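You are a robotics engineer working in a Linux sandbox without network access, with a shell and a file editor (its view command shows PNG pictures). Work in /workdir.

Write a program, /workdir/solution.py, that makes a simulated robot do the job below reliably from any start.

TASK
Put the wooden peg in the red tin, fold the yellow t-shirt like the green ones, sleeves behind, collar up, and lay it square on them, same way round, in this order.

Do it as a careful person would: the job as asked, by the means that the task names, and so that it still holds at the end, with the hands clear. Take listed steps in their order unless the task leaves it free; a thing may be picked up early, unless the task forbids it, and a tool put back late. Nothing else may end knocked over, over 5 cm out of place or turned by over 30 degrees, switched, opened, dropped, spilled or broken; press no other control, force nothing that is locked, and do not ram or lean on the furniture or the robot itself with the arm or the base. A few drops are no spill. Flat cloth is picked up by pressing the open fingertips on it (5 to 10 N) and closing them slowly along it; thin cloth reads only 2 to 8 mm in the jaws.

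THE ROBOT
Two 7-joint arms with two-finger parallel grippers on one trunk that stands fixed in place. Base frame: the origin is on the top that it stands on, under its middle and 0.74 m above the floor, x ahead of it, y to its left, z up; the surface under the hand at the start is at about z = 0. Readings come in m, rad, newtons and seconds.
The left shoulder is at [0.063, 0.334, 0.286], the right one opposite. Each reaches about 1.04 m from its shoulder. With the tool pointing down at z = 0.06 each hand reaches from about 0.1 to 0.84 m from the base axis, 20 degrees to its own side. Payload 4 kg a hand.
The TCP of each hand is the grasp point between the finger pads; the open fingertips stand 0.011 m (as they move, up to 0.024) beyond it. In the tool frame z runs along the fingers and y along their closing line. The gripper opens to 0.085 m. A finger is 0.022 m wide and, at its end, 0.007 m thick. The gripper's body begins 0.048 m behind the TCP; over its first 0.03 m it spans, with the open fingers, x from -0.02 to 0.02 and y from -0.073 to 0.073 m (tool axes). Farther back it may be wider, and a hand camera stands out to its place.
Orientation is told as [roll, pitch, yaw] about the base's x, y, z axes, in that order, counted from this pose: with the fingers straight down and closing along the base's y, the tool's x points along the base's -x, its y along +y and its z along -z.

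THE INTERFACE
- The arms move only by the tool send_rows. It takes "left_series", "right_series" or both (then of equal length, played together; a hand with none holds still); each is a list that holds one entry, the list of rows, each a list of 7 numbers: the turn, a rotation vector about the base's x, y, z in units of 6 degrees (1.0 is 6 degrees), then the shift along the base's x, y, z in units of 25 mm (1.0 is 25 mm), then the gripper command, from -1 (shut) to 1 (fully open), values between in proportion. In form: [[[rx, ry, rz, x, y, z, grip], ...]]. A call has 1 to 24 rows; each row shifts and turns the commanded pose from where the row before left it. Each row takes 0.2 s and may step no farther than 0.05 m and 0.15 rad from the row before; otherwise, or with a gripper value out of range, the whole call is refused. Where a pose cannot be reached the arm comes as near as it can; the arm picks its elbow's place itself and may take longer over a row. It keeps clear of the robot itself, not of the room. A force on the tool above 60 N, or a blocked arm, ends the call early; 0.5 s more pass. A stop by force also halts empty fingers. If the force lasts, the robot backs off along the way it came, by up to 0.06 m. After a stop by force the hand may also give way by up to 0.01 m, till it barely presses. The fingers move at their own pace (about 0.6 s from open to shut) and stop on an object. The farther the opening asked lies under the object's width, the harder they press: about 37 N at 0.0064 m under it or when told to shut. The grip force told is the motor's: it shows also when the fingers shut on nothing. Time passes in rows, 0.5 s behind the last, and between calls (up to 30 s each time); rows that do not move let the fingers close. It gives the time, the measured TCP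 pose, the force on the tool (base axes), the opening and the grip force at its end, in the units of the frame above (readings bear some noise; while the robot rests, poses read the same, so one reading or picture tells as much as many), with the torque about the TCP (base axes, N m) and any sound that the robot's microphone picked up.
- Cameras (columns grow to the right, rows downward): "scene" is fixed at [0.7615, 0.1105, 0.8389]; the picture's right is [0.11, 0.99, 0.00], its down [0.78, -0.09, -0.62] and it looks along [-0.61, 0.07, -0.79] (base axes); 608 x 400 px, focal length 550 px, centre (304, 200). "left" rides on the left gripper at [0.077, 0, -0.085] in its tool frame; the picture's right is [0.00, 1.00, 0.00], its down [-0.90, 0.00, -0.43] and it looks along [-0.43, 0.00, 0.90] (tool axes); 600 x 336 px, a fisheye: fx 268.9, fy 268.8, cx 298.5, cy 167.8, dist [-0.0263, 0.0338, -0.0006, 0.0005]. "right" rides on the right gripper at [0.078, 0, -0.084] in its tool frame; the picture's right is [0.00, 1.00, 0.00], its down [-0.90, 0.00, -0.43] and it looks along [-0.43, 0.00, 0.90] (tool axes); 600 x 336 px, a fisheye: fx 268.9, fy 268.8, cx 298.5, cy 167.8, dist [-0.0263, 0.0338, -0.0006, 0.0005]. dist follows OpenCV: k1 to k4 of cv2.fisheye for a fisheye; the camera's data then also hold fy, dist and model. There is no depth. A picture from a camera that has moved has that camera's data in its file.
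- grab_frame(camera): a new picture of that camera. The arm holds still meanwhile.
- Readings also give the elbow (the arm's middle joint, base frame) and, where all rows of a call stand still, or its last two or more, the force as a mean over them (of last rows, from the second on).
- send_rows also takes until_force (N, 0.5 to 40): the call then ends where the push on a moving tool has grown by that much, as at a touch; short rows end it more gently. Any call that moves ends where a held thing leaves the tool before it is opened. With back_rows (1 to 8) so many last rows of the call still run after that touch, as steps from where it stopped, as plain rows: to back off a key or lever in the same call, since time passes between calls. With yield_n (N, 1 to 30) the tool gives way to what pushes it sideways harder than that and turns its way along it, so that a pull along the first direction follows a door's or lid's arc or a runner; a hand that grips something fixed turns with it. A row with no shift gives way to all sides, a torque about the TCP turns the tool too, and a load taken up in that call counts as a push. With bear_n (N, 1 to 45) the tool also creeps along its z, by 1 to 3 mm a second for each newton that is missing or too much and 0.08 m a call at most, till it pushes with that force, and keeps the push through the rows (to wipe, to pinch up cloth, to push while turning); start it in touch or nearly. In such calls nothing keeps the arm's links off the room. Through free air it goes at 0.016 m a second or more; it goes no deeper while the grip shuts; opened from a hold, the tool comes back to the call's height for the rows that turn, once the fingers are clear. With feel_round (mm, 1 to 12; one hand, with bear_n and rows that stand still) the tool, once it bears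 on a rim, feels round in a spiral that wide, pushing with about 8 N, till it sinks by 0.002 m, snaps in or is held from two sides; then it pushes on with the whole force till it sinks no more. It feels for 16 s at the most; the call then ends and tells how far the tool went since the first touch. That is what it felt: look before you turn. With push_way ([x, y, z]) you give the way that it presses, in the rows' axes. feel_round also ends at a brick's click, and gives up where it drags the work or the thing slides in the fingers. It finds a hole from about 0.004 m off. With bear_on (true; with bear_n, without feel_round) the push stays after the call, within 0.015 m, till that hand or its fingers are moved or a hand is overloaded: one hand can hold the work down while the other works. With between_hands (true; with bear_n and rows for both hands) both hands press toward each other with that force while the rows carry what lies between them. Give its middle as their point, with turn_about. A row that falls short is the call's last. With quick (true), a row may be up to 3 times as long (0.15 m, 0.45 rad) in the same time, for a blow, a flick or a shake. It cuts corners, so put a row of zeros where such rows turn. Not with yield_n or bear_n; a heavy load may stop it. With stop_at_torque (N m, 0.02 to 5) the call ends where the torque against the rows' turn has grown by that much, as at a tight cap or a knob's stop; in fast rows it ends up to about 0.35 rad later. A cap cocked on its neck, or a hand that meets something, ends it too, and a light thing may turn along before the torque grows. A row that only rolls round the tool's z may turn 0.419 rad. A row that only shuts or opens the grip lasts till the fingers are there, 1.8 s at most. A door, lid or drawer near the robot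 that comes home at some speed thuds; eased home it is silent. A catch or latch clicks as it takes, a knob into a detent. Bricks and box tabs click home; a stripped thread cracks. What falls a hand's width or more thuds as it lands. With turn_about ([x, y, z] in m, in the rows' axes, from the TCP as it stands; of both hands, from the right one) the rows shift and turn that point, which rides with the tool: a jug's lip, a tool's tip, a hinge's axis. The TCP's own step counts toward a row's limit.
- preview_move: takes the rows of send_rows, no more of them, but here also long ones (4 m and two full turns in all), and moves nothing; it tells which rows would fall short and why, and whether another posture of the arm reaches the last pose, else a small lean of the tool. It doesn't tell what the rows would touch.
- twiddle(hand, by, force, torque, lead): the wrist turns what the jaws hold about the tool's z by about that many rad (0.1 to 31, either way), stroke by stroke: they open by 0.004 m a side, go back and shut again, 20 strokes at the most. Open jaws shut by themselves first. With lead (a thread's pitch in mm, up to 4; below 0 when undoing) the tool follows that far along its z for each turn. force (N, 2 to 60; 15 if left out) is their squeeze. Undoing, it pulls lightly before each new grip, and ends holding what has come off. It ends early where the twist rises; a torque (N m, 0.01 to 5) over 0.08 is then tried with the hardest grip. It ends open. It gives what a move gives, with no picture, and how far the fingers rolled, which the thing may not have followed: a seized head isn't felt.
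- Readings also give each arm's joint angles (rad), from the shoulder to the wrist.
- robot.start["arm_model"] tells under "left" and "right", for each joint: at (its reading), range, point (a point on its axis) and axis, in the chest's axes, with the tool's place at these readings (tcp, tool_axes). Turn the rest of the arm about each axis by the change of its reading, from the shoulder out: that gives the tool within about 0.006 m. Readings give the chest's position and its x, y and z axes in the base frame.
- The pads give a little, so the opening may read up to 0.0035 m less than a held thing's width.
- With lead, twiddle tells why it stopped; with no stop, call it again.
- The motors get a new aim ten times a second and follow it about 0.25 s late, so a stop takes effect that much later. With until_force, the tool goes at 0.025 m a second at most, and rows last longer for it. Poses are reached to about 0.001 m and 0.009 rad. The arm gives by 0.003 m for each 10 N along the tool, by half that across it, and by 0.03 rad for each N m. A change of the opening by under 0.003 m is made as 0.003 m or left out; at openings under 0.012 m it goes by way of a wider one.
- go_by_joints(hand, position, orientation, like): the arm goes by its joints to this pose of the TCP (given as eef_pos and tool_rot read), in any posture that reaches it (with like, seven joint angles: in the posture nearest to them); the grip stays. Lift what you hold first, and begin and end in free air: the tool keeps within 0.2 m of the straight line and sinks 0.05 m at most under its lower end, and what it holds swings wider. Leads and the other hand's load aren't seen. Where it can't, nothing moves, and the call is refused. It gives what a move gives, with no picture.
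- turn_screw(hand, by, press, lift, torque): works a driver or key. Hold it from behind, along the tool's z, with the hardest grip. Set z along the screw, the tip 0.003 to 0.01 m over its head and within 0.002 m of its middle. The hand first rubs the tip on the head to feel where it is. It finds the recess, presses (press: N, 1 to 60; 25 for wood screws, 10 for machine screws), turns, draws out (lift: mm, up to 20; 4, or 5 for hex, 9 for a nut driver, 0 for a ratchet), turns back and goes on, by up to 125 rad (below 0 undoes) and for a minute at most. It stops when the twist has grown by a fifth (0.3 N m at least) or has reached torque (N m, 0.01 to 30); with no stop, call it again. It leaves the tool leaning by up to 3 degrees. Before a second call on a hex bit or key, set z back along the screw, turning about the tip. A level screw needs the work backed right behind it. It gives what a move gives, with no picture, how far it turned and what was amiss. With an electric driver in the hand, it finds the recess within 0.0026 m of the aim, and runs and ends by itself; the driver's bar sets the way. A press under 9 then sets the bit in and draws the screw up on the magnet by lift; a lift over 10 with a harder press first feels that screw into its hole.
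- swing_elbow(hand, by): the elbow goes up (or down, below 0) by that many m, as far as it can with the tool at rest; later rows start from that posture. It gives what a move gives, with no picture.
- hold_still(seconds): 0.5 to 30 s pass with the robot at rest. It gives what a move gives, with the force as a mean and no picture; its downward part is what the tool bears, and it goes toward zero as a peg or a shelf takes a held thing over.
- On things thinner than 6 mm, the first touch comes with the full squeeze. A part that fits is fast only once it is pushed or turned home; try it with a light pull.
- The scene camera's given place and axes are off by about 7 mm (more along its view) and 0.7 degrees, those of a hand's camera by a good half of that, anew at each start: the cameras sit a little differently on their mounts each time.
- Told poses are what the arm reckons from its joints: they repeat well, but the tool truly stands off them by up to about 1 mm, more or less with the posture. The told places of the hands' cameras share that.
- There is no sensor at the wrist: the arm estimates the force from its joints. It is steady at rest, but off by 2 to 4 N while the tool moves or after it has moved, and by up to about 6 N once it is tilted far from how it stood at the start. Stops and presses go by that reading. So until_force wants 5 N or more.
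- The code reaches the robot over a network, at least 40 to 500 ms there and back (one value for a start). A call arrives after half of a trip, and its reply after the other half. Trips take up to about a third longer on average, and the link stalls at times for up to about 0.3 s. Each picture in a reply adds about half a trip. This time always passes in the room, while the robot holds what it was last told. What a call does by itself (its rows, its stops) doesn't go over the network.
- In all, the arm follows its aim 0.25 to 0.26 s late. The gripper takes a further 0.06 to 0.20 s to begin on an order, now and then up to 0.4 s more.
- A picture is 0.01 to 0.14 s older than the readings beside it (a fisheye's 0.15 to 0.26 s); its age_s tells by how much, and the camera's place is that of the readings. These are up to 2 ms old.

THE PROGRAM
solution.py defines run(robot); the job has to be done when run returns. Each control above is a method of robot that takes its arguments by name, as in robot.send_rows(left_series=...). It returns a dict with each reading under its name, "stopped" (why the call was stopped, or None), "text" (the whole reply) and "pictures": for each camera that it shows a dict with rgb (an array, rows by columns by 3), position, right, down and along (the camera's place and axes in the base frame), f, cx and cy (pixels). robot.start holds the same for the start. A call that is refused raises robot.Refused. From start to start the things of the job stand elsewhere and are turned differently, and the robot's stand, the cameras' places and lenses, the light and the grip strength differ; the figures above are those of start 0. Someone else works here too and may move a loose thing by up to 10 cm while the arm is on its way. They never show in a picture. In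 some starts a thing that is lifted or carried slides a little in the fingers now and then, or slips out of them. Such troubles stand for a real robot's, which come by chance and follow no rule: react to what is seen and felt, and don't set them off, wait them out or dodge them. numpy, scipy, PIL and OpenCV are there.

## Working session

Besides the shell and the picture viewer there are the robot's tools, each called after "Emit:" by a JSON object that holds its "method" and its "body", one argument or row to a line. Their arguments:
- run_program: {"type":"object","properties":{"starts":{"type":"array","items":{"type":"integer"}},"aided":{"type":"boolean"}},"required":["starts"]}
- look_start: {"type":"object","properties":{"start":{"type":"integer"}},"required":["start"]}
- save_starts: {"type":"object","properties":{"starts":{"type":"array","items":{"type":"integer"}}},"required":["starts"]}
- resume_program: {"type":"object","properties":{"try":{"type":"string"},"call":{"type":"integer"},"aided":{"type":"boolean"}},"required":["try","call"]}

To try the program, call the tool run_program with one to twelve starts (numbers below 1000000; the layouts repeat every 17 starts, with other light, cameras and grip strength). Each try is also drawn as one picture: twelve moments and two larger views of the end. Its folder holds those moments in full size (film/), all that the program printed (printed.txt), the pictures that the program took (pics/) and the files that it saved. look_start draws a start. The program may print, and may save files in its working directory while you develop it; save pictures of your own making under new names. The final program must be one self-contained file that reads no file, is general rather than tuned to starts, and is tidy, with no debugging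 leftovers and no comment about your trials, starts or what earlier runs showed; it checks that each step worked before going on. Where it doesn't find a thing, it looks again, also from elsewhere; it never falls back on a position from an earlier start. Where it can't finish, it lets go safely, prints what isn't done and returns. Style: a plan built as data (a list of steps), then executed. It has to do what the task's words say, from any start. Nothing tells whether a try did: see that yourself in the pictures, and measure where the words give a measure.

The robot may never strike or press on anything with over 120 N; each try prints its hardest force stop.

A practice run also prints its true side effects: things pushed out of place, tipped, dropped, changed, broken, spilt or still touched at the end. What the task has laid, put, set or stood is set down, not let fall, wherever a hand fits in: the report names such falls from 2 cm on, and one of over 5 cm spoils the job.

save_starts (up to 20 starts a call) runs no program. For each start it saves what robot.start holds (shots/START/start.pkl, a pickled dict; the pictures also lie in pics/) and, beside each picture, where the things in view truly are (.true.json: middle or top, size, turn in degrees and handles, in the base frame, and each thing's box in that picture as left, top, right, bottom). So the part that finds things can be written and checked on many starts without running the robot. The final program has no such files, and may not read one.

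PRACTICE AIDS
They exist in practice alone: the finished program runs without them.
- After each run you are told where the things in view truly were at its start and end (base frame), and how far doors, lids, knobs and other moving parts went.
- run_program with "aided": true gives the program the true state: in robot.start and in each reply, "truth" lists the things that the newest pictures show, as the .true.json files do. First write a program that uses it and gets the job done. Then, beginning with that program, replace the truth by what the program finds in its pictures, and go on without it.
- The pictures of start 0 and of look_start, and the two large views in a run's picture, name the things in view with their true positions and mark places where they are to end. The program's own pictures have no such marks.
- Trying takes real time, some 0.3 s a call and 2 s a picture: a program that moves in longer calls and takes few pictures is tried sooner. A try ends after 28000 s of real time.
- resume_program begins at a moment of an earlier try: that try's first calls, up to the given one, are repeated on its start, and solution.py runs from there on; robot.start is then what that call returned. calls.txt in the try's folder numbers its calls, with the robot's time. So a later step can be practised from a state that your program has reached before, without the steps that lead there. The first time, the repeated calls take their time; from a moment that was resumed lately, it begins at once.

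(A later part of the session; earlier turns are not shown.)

View /workdir/view/starts0.png

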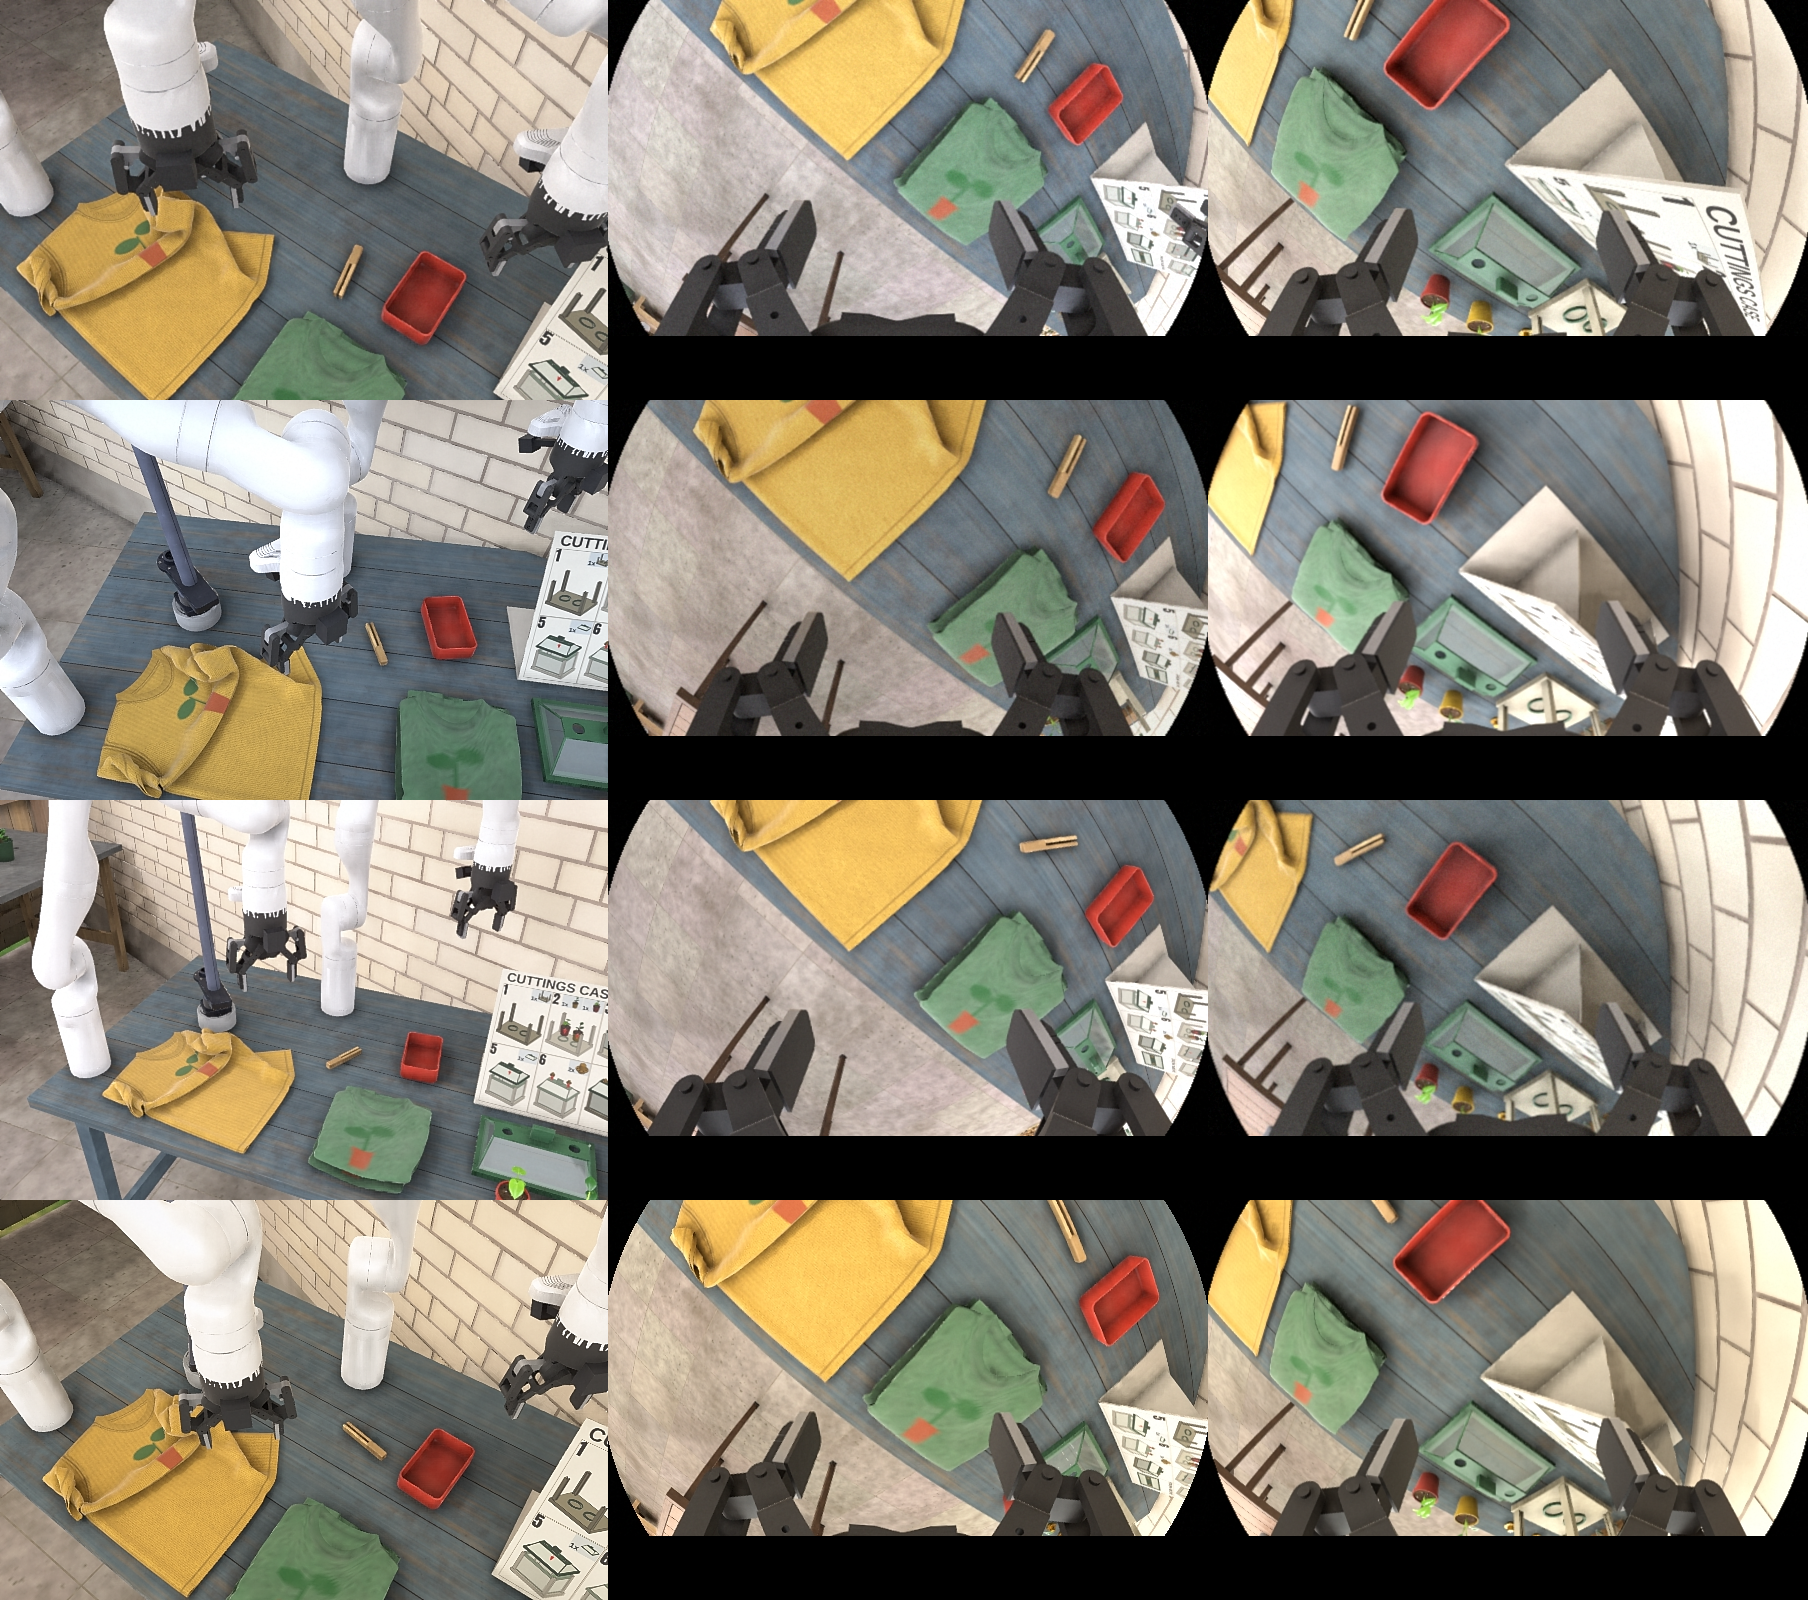

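View /workdir/view/starts4.png

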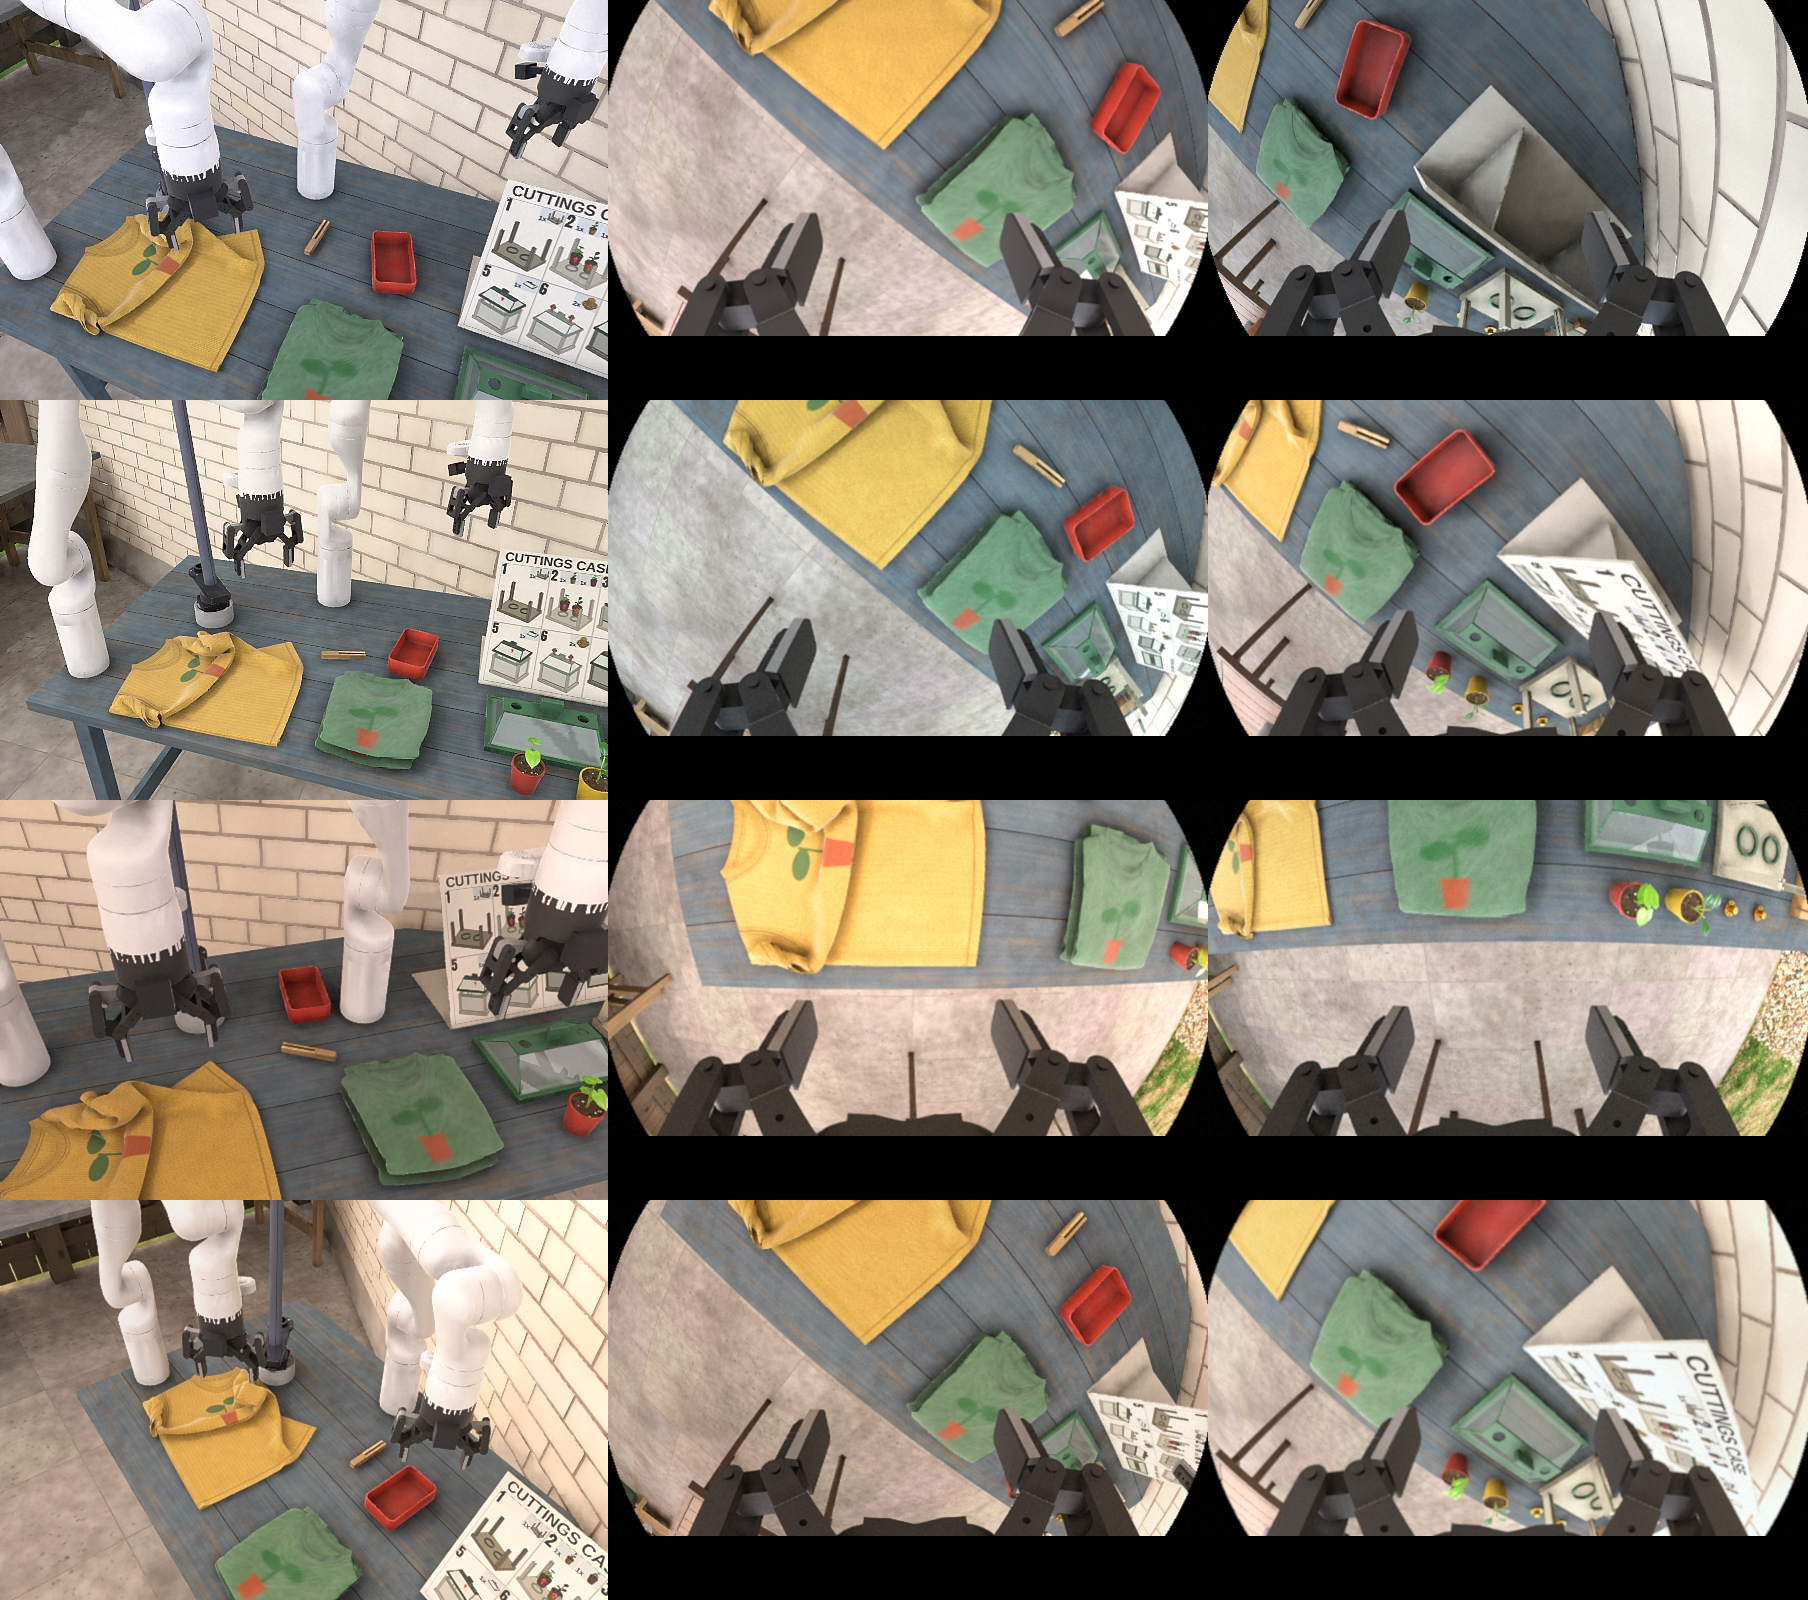

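View /workdir/view/starts8.png

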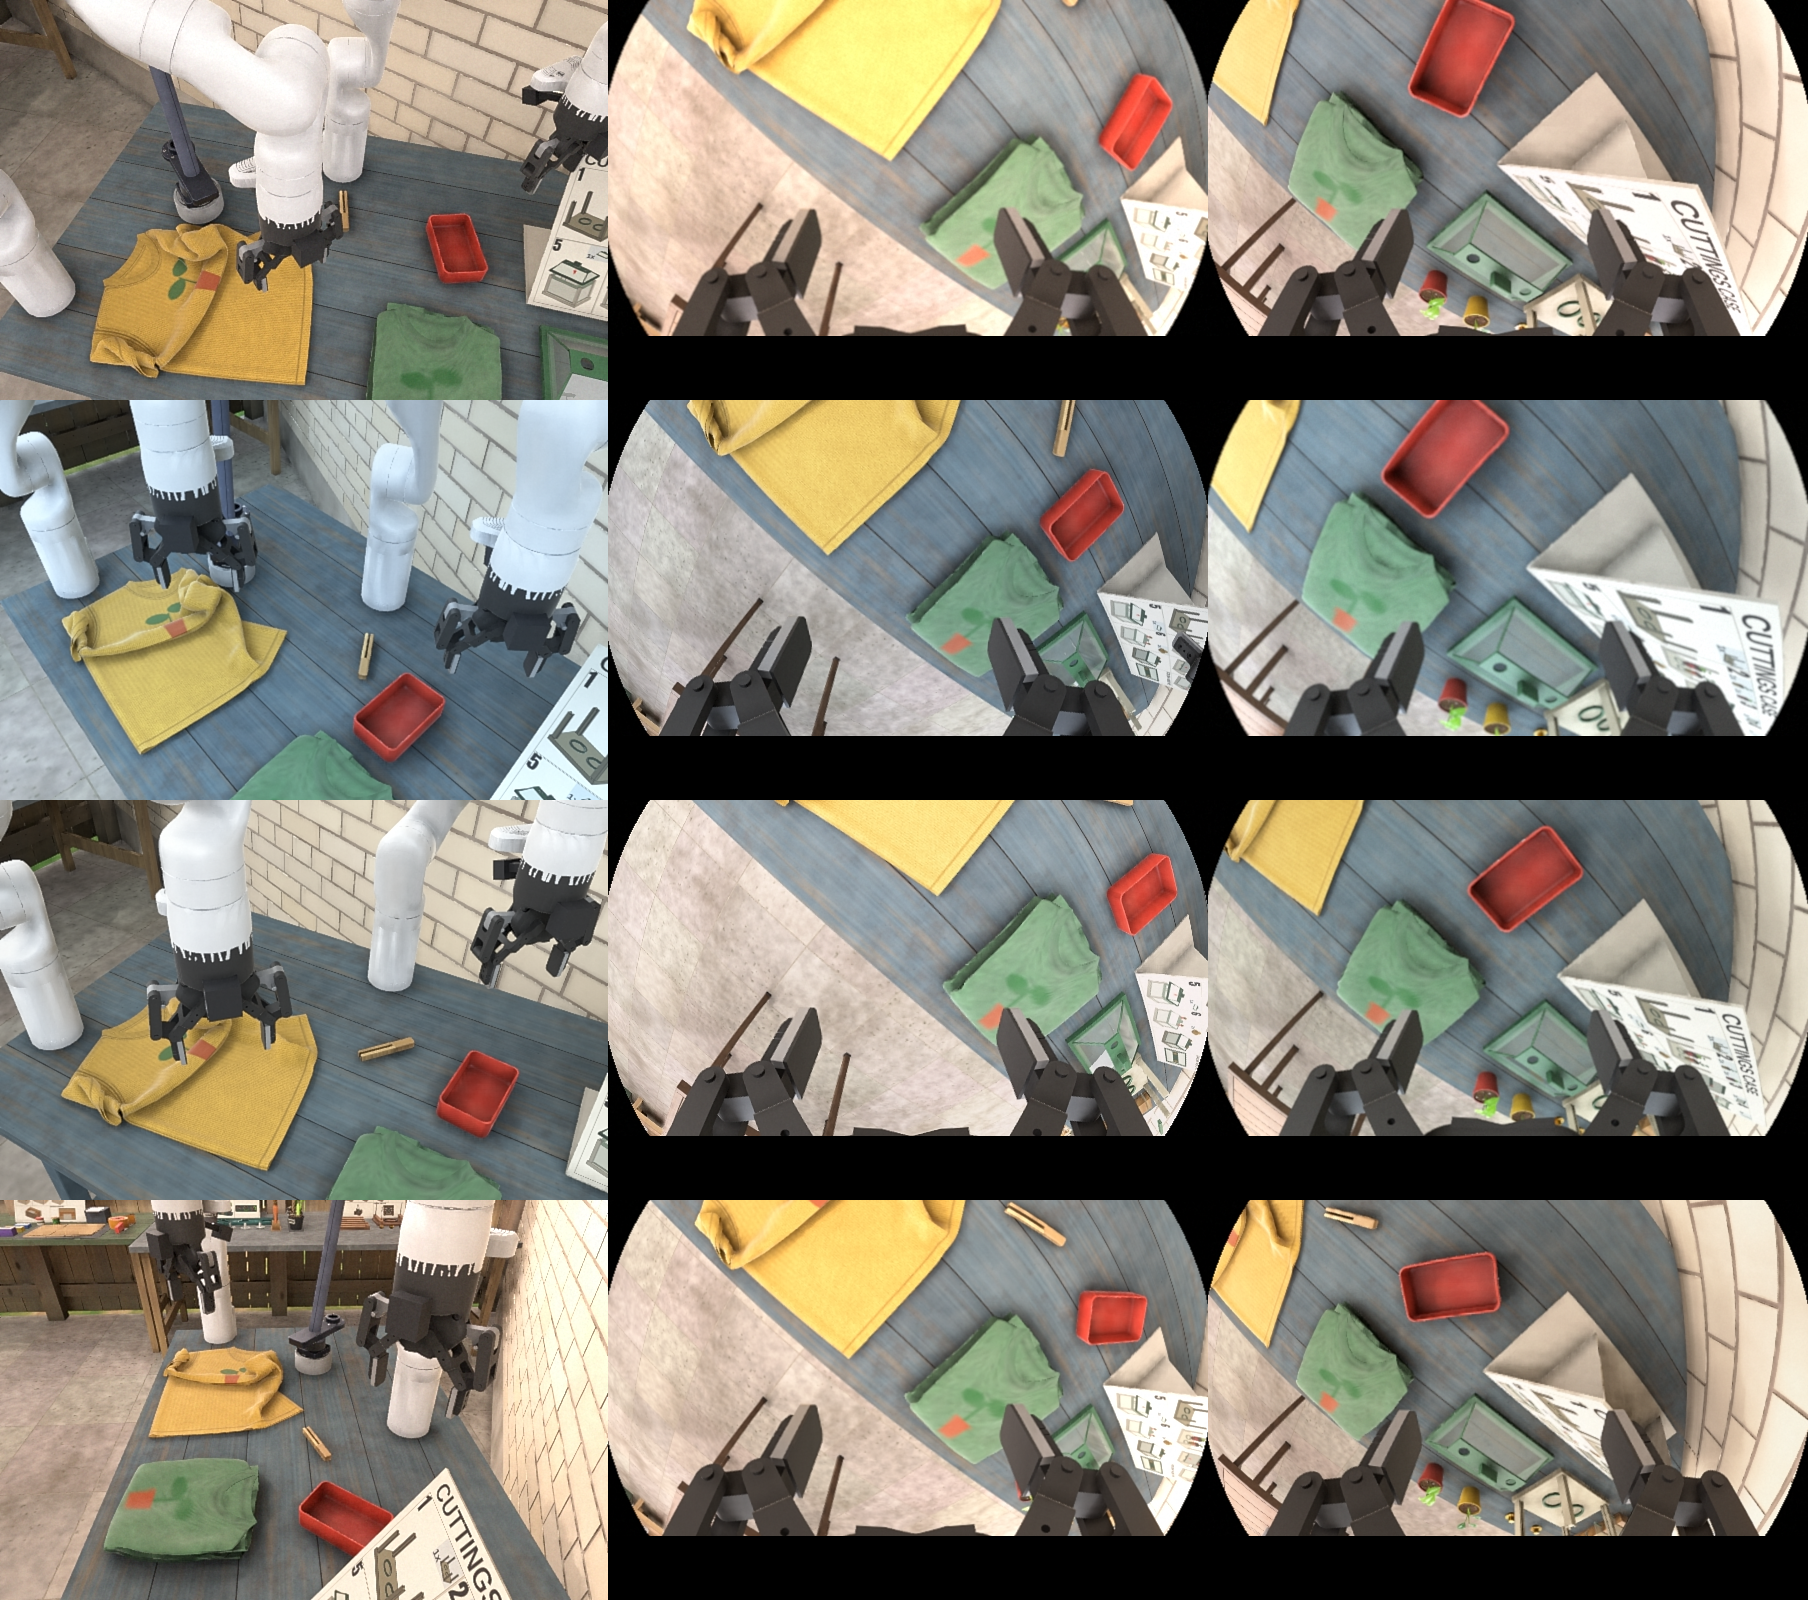

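View /workdir/view/starts12.png

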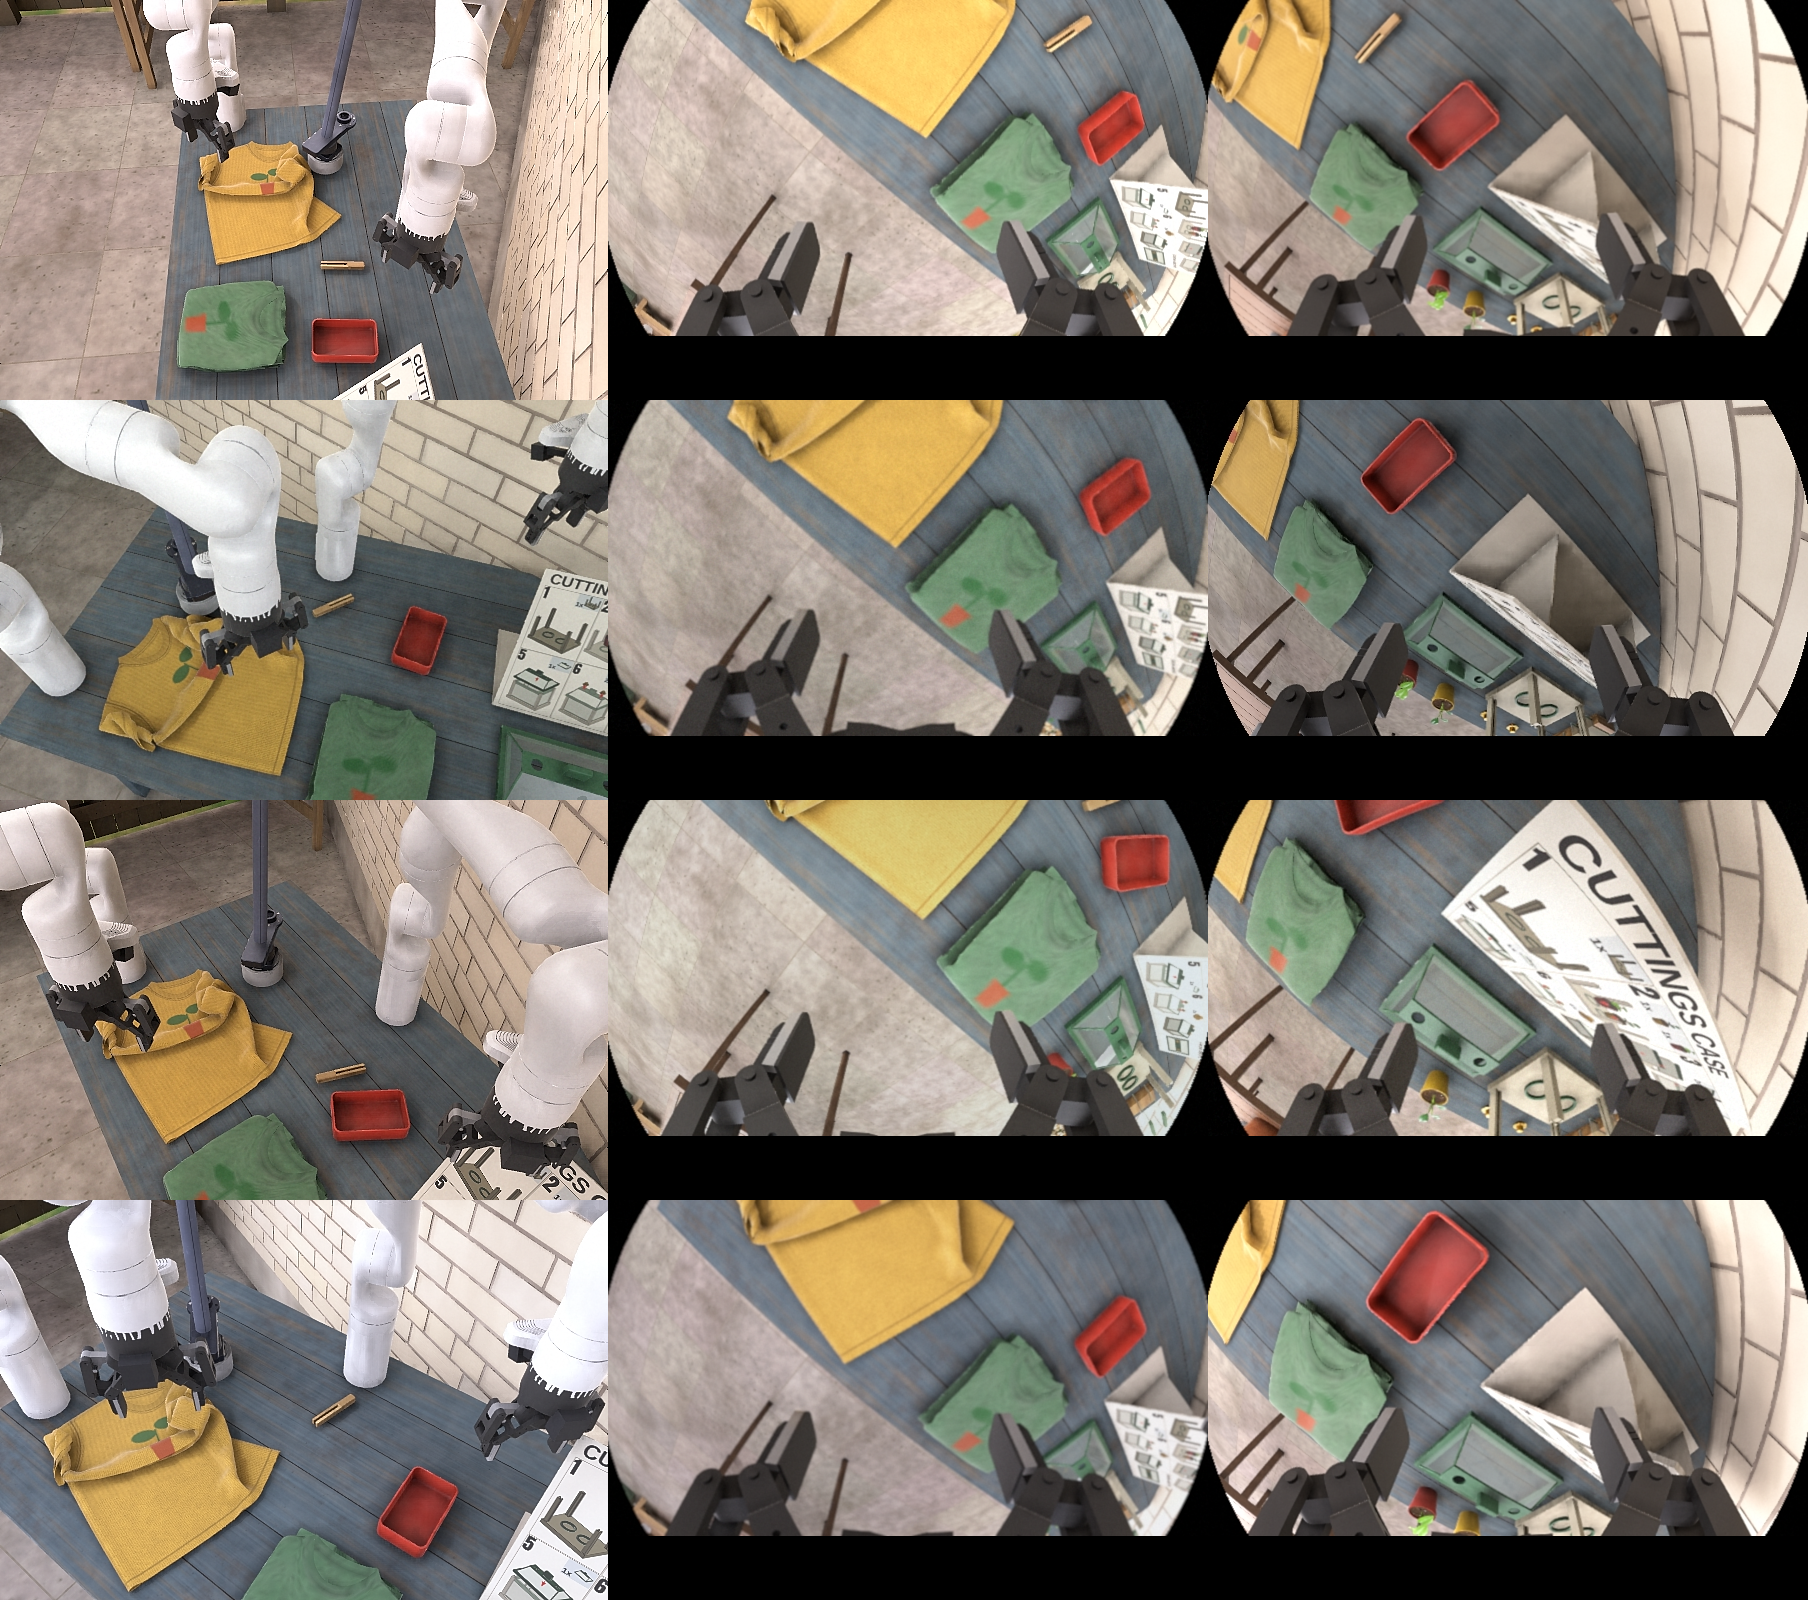

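```bash
cd /workdir; python3 -c "
import json,pickle
for i in range(17):
    s=pickle.load(open(f'shots/{i}/start.pkl','rb'))
    th={}
    for c in ['scene','right','left']:
        for t in json.load(open(f'shots/{i}/pics/000_{c}.true.json'))['things']:
            th[(t['name'],tuple(t.get('centre',t.get('top'))))]=t
    print('---',i,s['left_eef_pos'],s['right_eef_pos'],s['left_tool_rot'],s['right_tool_rot'],s['chest position'],s['chest axes'][0], s['pictures']['scene']['position'])
    for k,t in th.items():
        if 'yellow' in k[0]: print('  ',k,t['own_corners'],t['neck'],t['lies_open'],t['top_z'])
        elif k[0] in ('wooden peg','red tin','folded green t-shirt') or i in (0,6): print('  ',k,t['size'],t['yaw'])
"

```

```text
--- 0 [0.4501, 0.4368, 0.2553] [0.3745, 0.0376, 0.3427] [0.0, -0.001, 0.0] [-0.001, 0.0, 0.0] [-0.0003, 0.0001, 0.2858] [1.0, 0.0004, 0.0] [0.7615 0.1105 0.8389]
   ('wooden peg', (0.297, 0.252, 0.008)) [0.105, 0.016, 0.016] -31.0
   ('tin', (0.368, 0.364, 0.004)) [0.079, 0.134] 47.0
   ('yellow gardening t-shirt', (0.229, -0.096, 0.011)) [[0.492, -0.066, 0.004], [0.204, 0.131, 0.002], [0.158, 0.005, 0.001], [0.221, -0.265, 0.019]] [0.075, -0.173, 0.002] 0.62 0.058
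   ('red tin', (0.368, 0.364, 0.02)) [0.085, 0.14, 0.04] 47.0
   ('leaflet', (0.609, 0.65, 0.133)) [0.42, 0.193, 0.265] 45.0
   ('case roof', (0.707, 0.439, 0.045)) [0.22, 0.16, 0.089] 45.0
   ('folded green t-shirt', (0.517, 0.162, 0.031)) [0.215, 0.244, 0.021] 48.0
   ('folded green t-shirt', (0.515, 0.157, 0.01)) [0.215, 0.244, 0.021] 45.0
   ('pothos cutting', (0.781, 0.308, 0.052)) [0.055, 0.063, 0.104] 45.0
--- 1 [0.4092, 0.5126, 0.3043] [0.3752, 0.0279, 0.2754] [0.0, 0.0, 0.0] [0.0, 0.0, 0.0] [0.0, -0.0001, 0.2858] [1.0, 0.0, 0.0] [ 0.689  -0.2121  0.8449]
   ('wooden peg', (0.298, 0.261, 0.008)) [0.105, 0.016, 0.016] 156.0
   ('yellow gardening t-shirt', (0.228, -0.094, 0.011)) [[0.491, -0.066, 0.004], [0.204, 0.133, 0.002], [0.157, 0.007, 0.001], [0.219, -0.262, 0.019]] [0.074, -0.17, 0.002] 0.62 0.058
   ('red tin', (0.361, 0.405, 0.02)) [0.085, 0.14, 0.04] 57.0
   ('folded green t-shirt', (0.568, 0.207, 0.031)) [0.215, 0.244, 0.021] 44.0
   ('folded green t-shirt', (0.569, 0.203, 0.01)) [0.215, 0.244, 0.021] 41.0
--- 2 [0.3758, 0.4973, 0.3463] [0.3763, 0.0144, 0.3306] [0.0, -0.002, 0.0] [0.0, 0.0, 0.0] [0.0001, 0.0, 0.2861] [1.0, 0.0, 0.0] [ 1.1982 -0.2739  0.8301]
   ('wooden peg', (0.279, 0.239, 0.008)) [0.105, 0.016, 0.016] 105.0
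   ('yellow gardening t-shirt', (0.204, -0.094, 0.011)) [[0.468, -0.081, 0.004], [0.192, 0.133, 0.002], [0.138, 0.01, 0.001], [0.185, -0.262, 0.019]] [0.045, -0.163, 0.002] 0.62 0.058
   ('red tin', (0.363, 0.405, 0.02)) [0.085, 0.14, 0.04] 50.0
   ('folded green t-shirt', (0.537, 0.174, 0.031)) [0.215, 0.244, 0.021] 46.0
   ('folded green t-shirt', (0.536, 0.169, 0.01)) [0.215, 0.244, 0.021] 44.0
--- 3 [0.4097, 0.4736, 0.2944] [0.3704, 0.0667, 0.2655] [0.0, 0.002, -0.002] [0.0, -0.002, 0.002] [0.0001, 0.0, 0.2857] [1.0, 0.0, 0.0] [0.7664 0.0843 0.8283]
   ('wooden peg', (0.239, 0.291, 0.008)) [0.105, 0.016, 0.016] -147.0
   ('yellow gardening t-shirt', (0.221, -0.095, 0.011)) [[0.483, -0.058, 0.004], [0.19, 0.131, 0.002], [0.147, 0.004, 0.001], [0.218, -0.264, 0.019]] [0.07, -0.177, 0.002] 0.62 0.058
   ('folded green t-shirt', (0.496, 0.148, 0.031)) [0.215, 0.244, 0.021] 47.0
   ('folded green t-shirt', (0.495, 0.143, 0.01)) [0.215, 0.244, 0.021] 44.0
   ('red tin', (0.329, 0.403, 0.02)) [0.085, 0.14, 0.04] 41.0
--- 4 [0.4152, 0.5867, 0.3231] [0.3763, 0.0093, 0.2905] [0.0, 0.0, 0.0] [0.0, 0.0, 0.0] [-0.0, 0.0001, 0.2857] [1.0, 0.0, 0.0] [ 0.8778 -0.0423  0.8334]
   ('wooden peg', (0.222, 0.266, 0.008)) [0.105, 0.016, 0.016] 131.0
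   ('yellow gardening t-shirt', (0.188, -0.077, 0.011)) [[0.448, -0.026, 0.004], [0.145, 0.147, 0.002], [0.109, 0.018, 0.001], [0.194, -0.245, 0.019]] [0.041, -0.166, 0.002] 0.62 0.058
   ('folded green t-shirt', (0.524, 0.17, 0.031)) [0.215, 0.244, 0.021] 45.0
   ('folded green t-shirt', (0.524, 0.166, 0.01)) [0.215, 0.244, 0.021] 42.0
   ('red tin', (0.354, 0.384, 0.02)) [0.085, 0.14, 0.04] 64.0
--- 5 [0.4282, 0.4493, 0.3377] [0.3761, -0.004, 0.3325] [-0.001, -0.002, 0.0] [0.0, 0.0, 0.0] [-0.0001, -0.0, 0.2859] [1.0, 0.0004, 0.0] [ 1.1942 -0.344   0.7902]
   ('wooden peg', (0.308, 0.214, 0.008)) [0.105, 0.016, 0.016] 62.0
   ('yellow gardening t-shirt', (0.236, -0.095, 0.011)) [[0.496, -0.046, 0.004], [0.194, 0.129, 0.002], [0.158, 0.0, 0.001], [0.241, -0.264, 0.019]] [0.089, -0.184, 0.002] 0.62 0.058
   ('red tin', (0.392, 0.355, 0.02)) [0.085, 0.14, 0.04] 37.0
   ('folded green t-shirt', (0.525, 0.164, 0.031)) [0.215, 0.244, 0.021] 47.0
   ('folded green t-shirt', (0.524, 0.159, 0.01)) [0.215, 0.244, 0.021] 45.0
--- 6 [0.4496, 0.3794, 0.3177] [0.3734, -0.0427, 0.2833] [0.002, -0.002, 0.0] [-0.002, 0.0, 0.002] [0.0, -0.0, 0.2857] [1.0, 0.0, 0.0] [ 0.8344 -0.0042  0.7115]
   ('wooden peg', (0.161, 0.187, 0.008)) [0.105, 0.016, 0.016] -120.0
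   ('tin', (0.005, 0.218, 0.004)) [0.079, 0.134] 87.0
   ('yellow gardening t-shirt', (0.311, -0.14, 0.011)) [[0.476, 0.067, 0.004], [0.133, 0.002, 0.002], [0.19, -0.12, 0.001], [0.426, -0.264, 0.019]] [0.258, -0.304, 0.002] 0.62 0.058
   ('folded green t-shirt', (0.351, 0.319, 0.031)) [0.215, 0.244, 0.021] 89.0
   ('folded green t-shirt', (0.353, 0.317, 0.01)) [0.215, 0.244, 0.021] 87.0
   ('pothos cutting', (0.435, 0.57, 0.052)) [0.055, 0.063, 0.104] 90.0
   ('case roof', (0.29, 0.61, 0.045)) [0.22, 0.16, 0.089] 90.0
   ('mint cutting', (0.435, 0.68, 0.056)) [0.055, 0.068, 0.111] 90.0
--- 7 [0.4884, 0.3737, 0.313] [0.3763, 0.0021, 0.3384] [0.0, 0.0, 0.0] [0.002, 0.0, 0.0] [0.0001, 0.0, 0.2859] [1.0, 0.0004, 0.0] [1.0762 0.266  1.0072]
   ('wooden peg', (0.247, 0.271, 0.008)) [0.105, 0.016, 0.016] 140.0
   ('yellow gardening t-shirt', (0.194, -0.088, 0.011)) [[0.459, -0.072, 0.004], [0.181, 0.14, 0.002], [0.129, 0.016, 0.001], [0.178, -0.256, 0.019]] [0.037, -0.157, 0.002] 0.62 0.058
   ('red tin', (0.365, 0.349, 0.02)) [0.085, 0.14, 0.04] 48.0
   ('folded green t-shirt', (0.569, 0.145, 0.031)) [0.215, 0.244, 0.021] 47.0
   ('folded green t-shirt', (0.568, 0.14, 0.01)) [0.215, 0.244, 0.021] 44.0
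--- 8 [0.4434, 0.4436, 0.2713] [0.3758, 0.0203, 0.2487] [0.002, -0.002, -0.002] [0.0, 0.0, 0.0] [-0.0, -0.0, 0.2859] [1.0, 0.0, 0.0] [ 0.7001 -0.1517  0.8296]
   ('wooden peg', (0.173, 0.259, 0.008)) [0.105, 0.016, 0.016] 149.0
   ('yellow gardening t-shirt', (0.195, -0.076, 0.011)) [[0.449, -0.001, 0.004], [0.131, 0.142, 0.002], [0.107, 0.01, 0.001], [0.217, -0.244, 0.019]] [0.057, -0.18, 0.002] 0.62 0.058
   ('red tin', (0.372, 0.391, 0.02)) [0.085, 0.14, 0.04] 63.0
   ('folded green t-shirt', (0.549, 0.187, 0.031)) [0.215, 0.244, 0.021] 46.0
   ('folded green t-shirt', (0.548, 0.182, 0.01)) [0.215, 0.244, 0.021] 44.0
--- 9 [0.45, 0.4099, 0.2508] [0.3729, 0.0496, 0.2997] [-0.002, -0.002, 0.0] [0.0, 0.0, 0.0] [-0.0001, -0.0001, 0.2857] [1.0, 0.0004, 0.0] [0.8514 0.2069 0.7206]
   ('wooden peg', (0.234, 0.288, 0.008)) [0.105, 0.016, 0.016] 171.0
   ('yellow gardening t-shirt', (0.191, -0.09, 0.011)) [[0.455, -0.071, 0.004], [0.175, 0.137, 0.002], [0.124, 0.013, 0.001], [0.176, -0.258, 0.019]] [0.034, -0.161, 0.002] 0.62 0.058
   ('red tin', (0.371, 0.335, 0.02)) [0.085, 0.14, 0.04] 47.0
   ('folded green t-shirt', (0.553, 0.199, 0.031)) [0.215, 0.244, 0.021] 48.0
   ('folded green t-shirt', (0.552, 0.194, 0.01)) [0.215, 0.244, 0.021] 45.0
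--- 10 [0.443, 0.3152, 0.2977] [0.4561, -0.0586, 0.2778] [0.0, -0.002, 0.0] [0.0, 0.0, 0.0] [0.0, -0.0, 0.2859] [1.0, 0.0, 0.0] [ 0.8917 -0.0835  0.704 ]
   ('wooden peg', (0.262, 0.241, 0.008)) [0.105, 0.016, 0.016] -86.0
   ('yellow gardening t-shirt', (0.192, -0.092, 0.011)) [[0.446, -0.018, 0.004], [0.129, 0.127, 0.002], [0.105, -0.005, 0.001], [0.213, -0.259, 0.019]] [0.054, -0.194, 0.002] 0.62 0.058
   ('red tin', (0.404, 0.341, 0.02)) [0.085, 0.14, 0.04] 39.0
   ('folded green t-shirt', (0.573, 0.142, 0.031)) [0.215, 0.244, 0.021] 46.0
   ('folded green t-shirt', (0.572, 0.137, 0.01)) [0.215, 0.244, 0.021] 43.0
--- 11 [0.401, 0.478, 0.3285] [0.3748, 0.0332, 0.3073] [0.0, 0.0, 0.002] [0.001, 0.0, 0.002] [0.0002, 0.0001, 0.2859] [1.0, 0.0004, 0.0] [0.7766 0.6525 0.5896]
   ('wooden peg', (0.251, 0.223, 0.008)) [0.105, 0.016, 0.016] -113.0
   ('yellow gardening t-shirt', (0.211, -0.104, 0.011)) [[0.472, -0.063, 0.004], [0.176, 0.121, 0.002], [0.135, -0.006, 0.001], [0.21, -0.273, 0.019]] [0.06, -0.188, 0.002] 0.62 0.058
   ('red tin', (0.381, 0.392, 0.02)) [0.085, 0.14, 0.04] 6.0
   ('folded green t-shirt', (0.534, 0.174, 0.031)) [0.215, 0.244, 0.021] 44.0
   ('folded green t-shirt', (0.535, 0.17, 0.01)) [0.215, 0.244, 0.021] 42.0
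--- 12 [0.3656, 0.4689, 0.3491] [0.3757, -0.0142, 0.339] [0.0, 0.0, 0.005] [-0.002, 0.001, -0.002] [0.0, -0.0001, 0.2859] [1.0, 0.0004, 0.0] [0.8314 0.6355 1.0997]
   ('wooden peg', (0.248, 0.255, 0.008)) [0.105, 0.016, 0.016] -51.0
   ('yellow gardening t-shirt', (0.19, -0.06, 0.011)) [[0.443, 0.017, 0.004], [0.124, 0.158, 0.002], [0.102, 0.026, 0.001], [0.213, -0.227, 0.019]] [0.053, -0.164, 0.002] 0.62 0.058
   ('red tin', (0.405, 0.381, 0.02)) [0.085, 0.14, 0.04] 39.0
   ('folded green t-shirt', (0.534, 0.173, 0.031)) [0.215, 0.244, 0.021] 45.0
   ('folded green t-shirt', (0.534, 0.169, 0.01)) [0.215, 0.244, 0.021] 43.0
--- 13 [0.3998, 0.5319, 0.3483] [0.3765, 0.005, 0.3187] [0.001, -0.004, 0.0] [0.002, -0.002, 0.0] [0.0001, 0.0001, 0.2858] [1.0, 0.0, 0.0] [ 0.7029 -0.0915  0.9209]
   ('wooden peg', (0.167, 0.266, 0.008)) [0.105, 0.016, 0.016] 91.0
   ('yellow gardening t-shirt', (0.198, -0.066, 0.011)) [[0.457, -0.012, 0.004], [0.152, 0.156, 0.002], [0.118, 0.027, 0.001], [0.206, -0.235, 0.019]] [0.052, -0.158, 0.002] 0.62 0.058
   ('folded green t-shirt', (0.519, 0.15, 0.031)) [0.215, 0.244, 0.021] 46.0
   ('folded green t-shirt', (0.519, 0.146, 0.01)) [0.215, 0.244, 0.021] 43.0
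   ('red tin', (0.34, 0.381, 0.02)) [0.085, 0.14, 0.04] 38.0
--- 14 [0.5241, 0.4504, 0.2736] [0.4518, -0.0844, 0.2893] [0.0, 0.0, 0.002] [0.0, 0.0, 0.0] [-0.0, 0.0, 0.2859] [1.0, 0.0004, 0.0] [0.8374 0.2736 0.8555]
   ('wooden peg', (0.26, 0.233, 0.008)) [0.105, 0.016, 0.016] 117.0
   ('yellow gardening t-shirt', (0.216, -0.11, 0.011)) [[0.476, -0.059, 0.004], [0.173, 0.114, 0.002], [0.137, -0.015, 0.001], [0.221, -0.279, 0.019]] [0.069, -0.199, 0.002] 0.62 0.058
   ('folded green t-shirt', (0.529, 0.109, 0.031)) [0.215, 0.244, 0.021] 46.0
   ('folded green t-shirt', (0.529, 0.104, 0.01)) [0.215, 0.244, 0.021] 44.0
   ('red tin', (0.351, 0.301, 0.02)) [0.085, 0.14, 0.04] 14.0
--- 15 [0.4538, 0.432, 0.2457] [0.3751, -0.0312, 0.3096] [0.0, 0.0, 0.001] [0.0, 0.0, 0.0] [0.0, -0.0, 0.2859] [1.0, 0.0004, 0.0] [0.8184 0.0786 0.7914]
   ('wooden peg', (0.163, 0.245, 0.008)) [0.105, 0.016, 0.016] -58.0
   ('yellow gardening t-shirt', (0.217, -0.1, 0.011)) [[0.479, -0.133, 0.004], [0.246, 0.126, 0.002], [0.171, 0.015, 0.001], [0.17, -0.262, 0.019]] [0.049, -0.139, 0.002] 0.62 0.058
   ('red tin', (0.411, 0.342, 0.02)) [0.085, 0.14, 0.04] 47.0
   ('folded green t-shirt', (0.564, 0.137, 0.031)) [0.215, 0.244, 0.021] 50.0
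   ('folded green t-shirt', (0.559, 0.133, 0.01)) [0.215, 0.244, 0.021] 47.0
--- 16 [0.4592, 0.291, 0.2893] [0.3674, -0.0788, 0.347] [0.0, 0.0, 0.0] [0.0, -0.002, 0.0] [-0.0002, -0.0001, 0.2857] [1.0, 0.0004, 0.0] [ 0.8608 -0.1108  0.6008]
   ('wooden peg', (0.278, 0.133, 0.008)) [0.105, 0.016, 0.016] 107.0
   ('yellow gardening t-shirt', (0.243, -0.131, 0.011)) [[0.503, -0.087, 0.004], [0.205, 0.093, 0.002], [0.166, -0.035, 0.001], [0.244, -0.3, 0.019]] [0.093, -0.217, 0.002] 0.62 0.058
   ('folded green t-shirt', (0.545, 0.113, 0.031)) [0.215, 0.244, 0.021] 48.0
   ('red tin', (0.286, 0.332, 0.02)) [0.085, 0.14, 0.04] 43.0
   ('folded green t-shirt', (0.543, 0.108, 0.01)) [0.215, 0.244, 0.021] 45.0
```

Emit:
{"method": "look_start", "body": {
  "start": 6
}}

```text
t: 0.0
left_eef_pos: [0.4496, 0.3794, 0.3177]
left_tool_rot: [0.002, -0.002, 0.0]
left_ft_force: [0.0, 0.0, 0.0]
left_moment: [0.0, 0.0, 0.0]
left_width: 0.0853
left_grasp_force: 0.1
left_joint angles: [0.709, 0.316, 1.134, 1.618, -0.288, 1.393, -2.684]
left_elbow: [0.169, 0.2479, 0.6841]
right_eef_pos: [0.3734, -0.0427, 0.2833]
right_tool_rot: [-0.002, 0.0, 0.002]
right_ft_force: [0.0, 0.0, 0.0]
right_moment: [0.0, 0.0, 0.0]
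right_width: 0.0853
right_grasp_force: 0.0
right_joint angles: [0.644, 0.309, -0.131, 1.571, 0.044, 1.267, 2.361]
right_elbow: [0.1651, -0.2579, 0.6869]
chest position: [0.0, -0.0, 0.2857]
chest axes: [[1.0, 0.0, 0.0], [0.0, 1.0, 0.0], [0.0, 0.0, 1.0]]
pictures: runs/002_start6/pics/000_scene.png, runs/002_start6/pics/000_right.png, runs/002_start6/pics/000_left.png
```

```bash
cd /workdir; python3 -c "
from PIL import Image
import pickle,numpy as np
def g(i,c,box,k=4):
    s=pickle.load(open(f'shots/{i}/start.pkl','rb'))
    im=Image.fromarray(s['pictures'][c]['rgb']).crop(box)
    return im.resize((im.width*k,im.height*k),Image.LANCZOS)
g(1,'scene',(80,180,560,400),3).save('view/a.png')
g(15,'scene',(20,160,420,400),4).save('view/b.png')
g(6,'right',(80,0,600,200),3).save('view/c.png')
"
```

```text
(no output)
```

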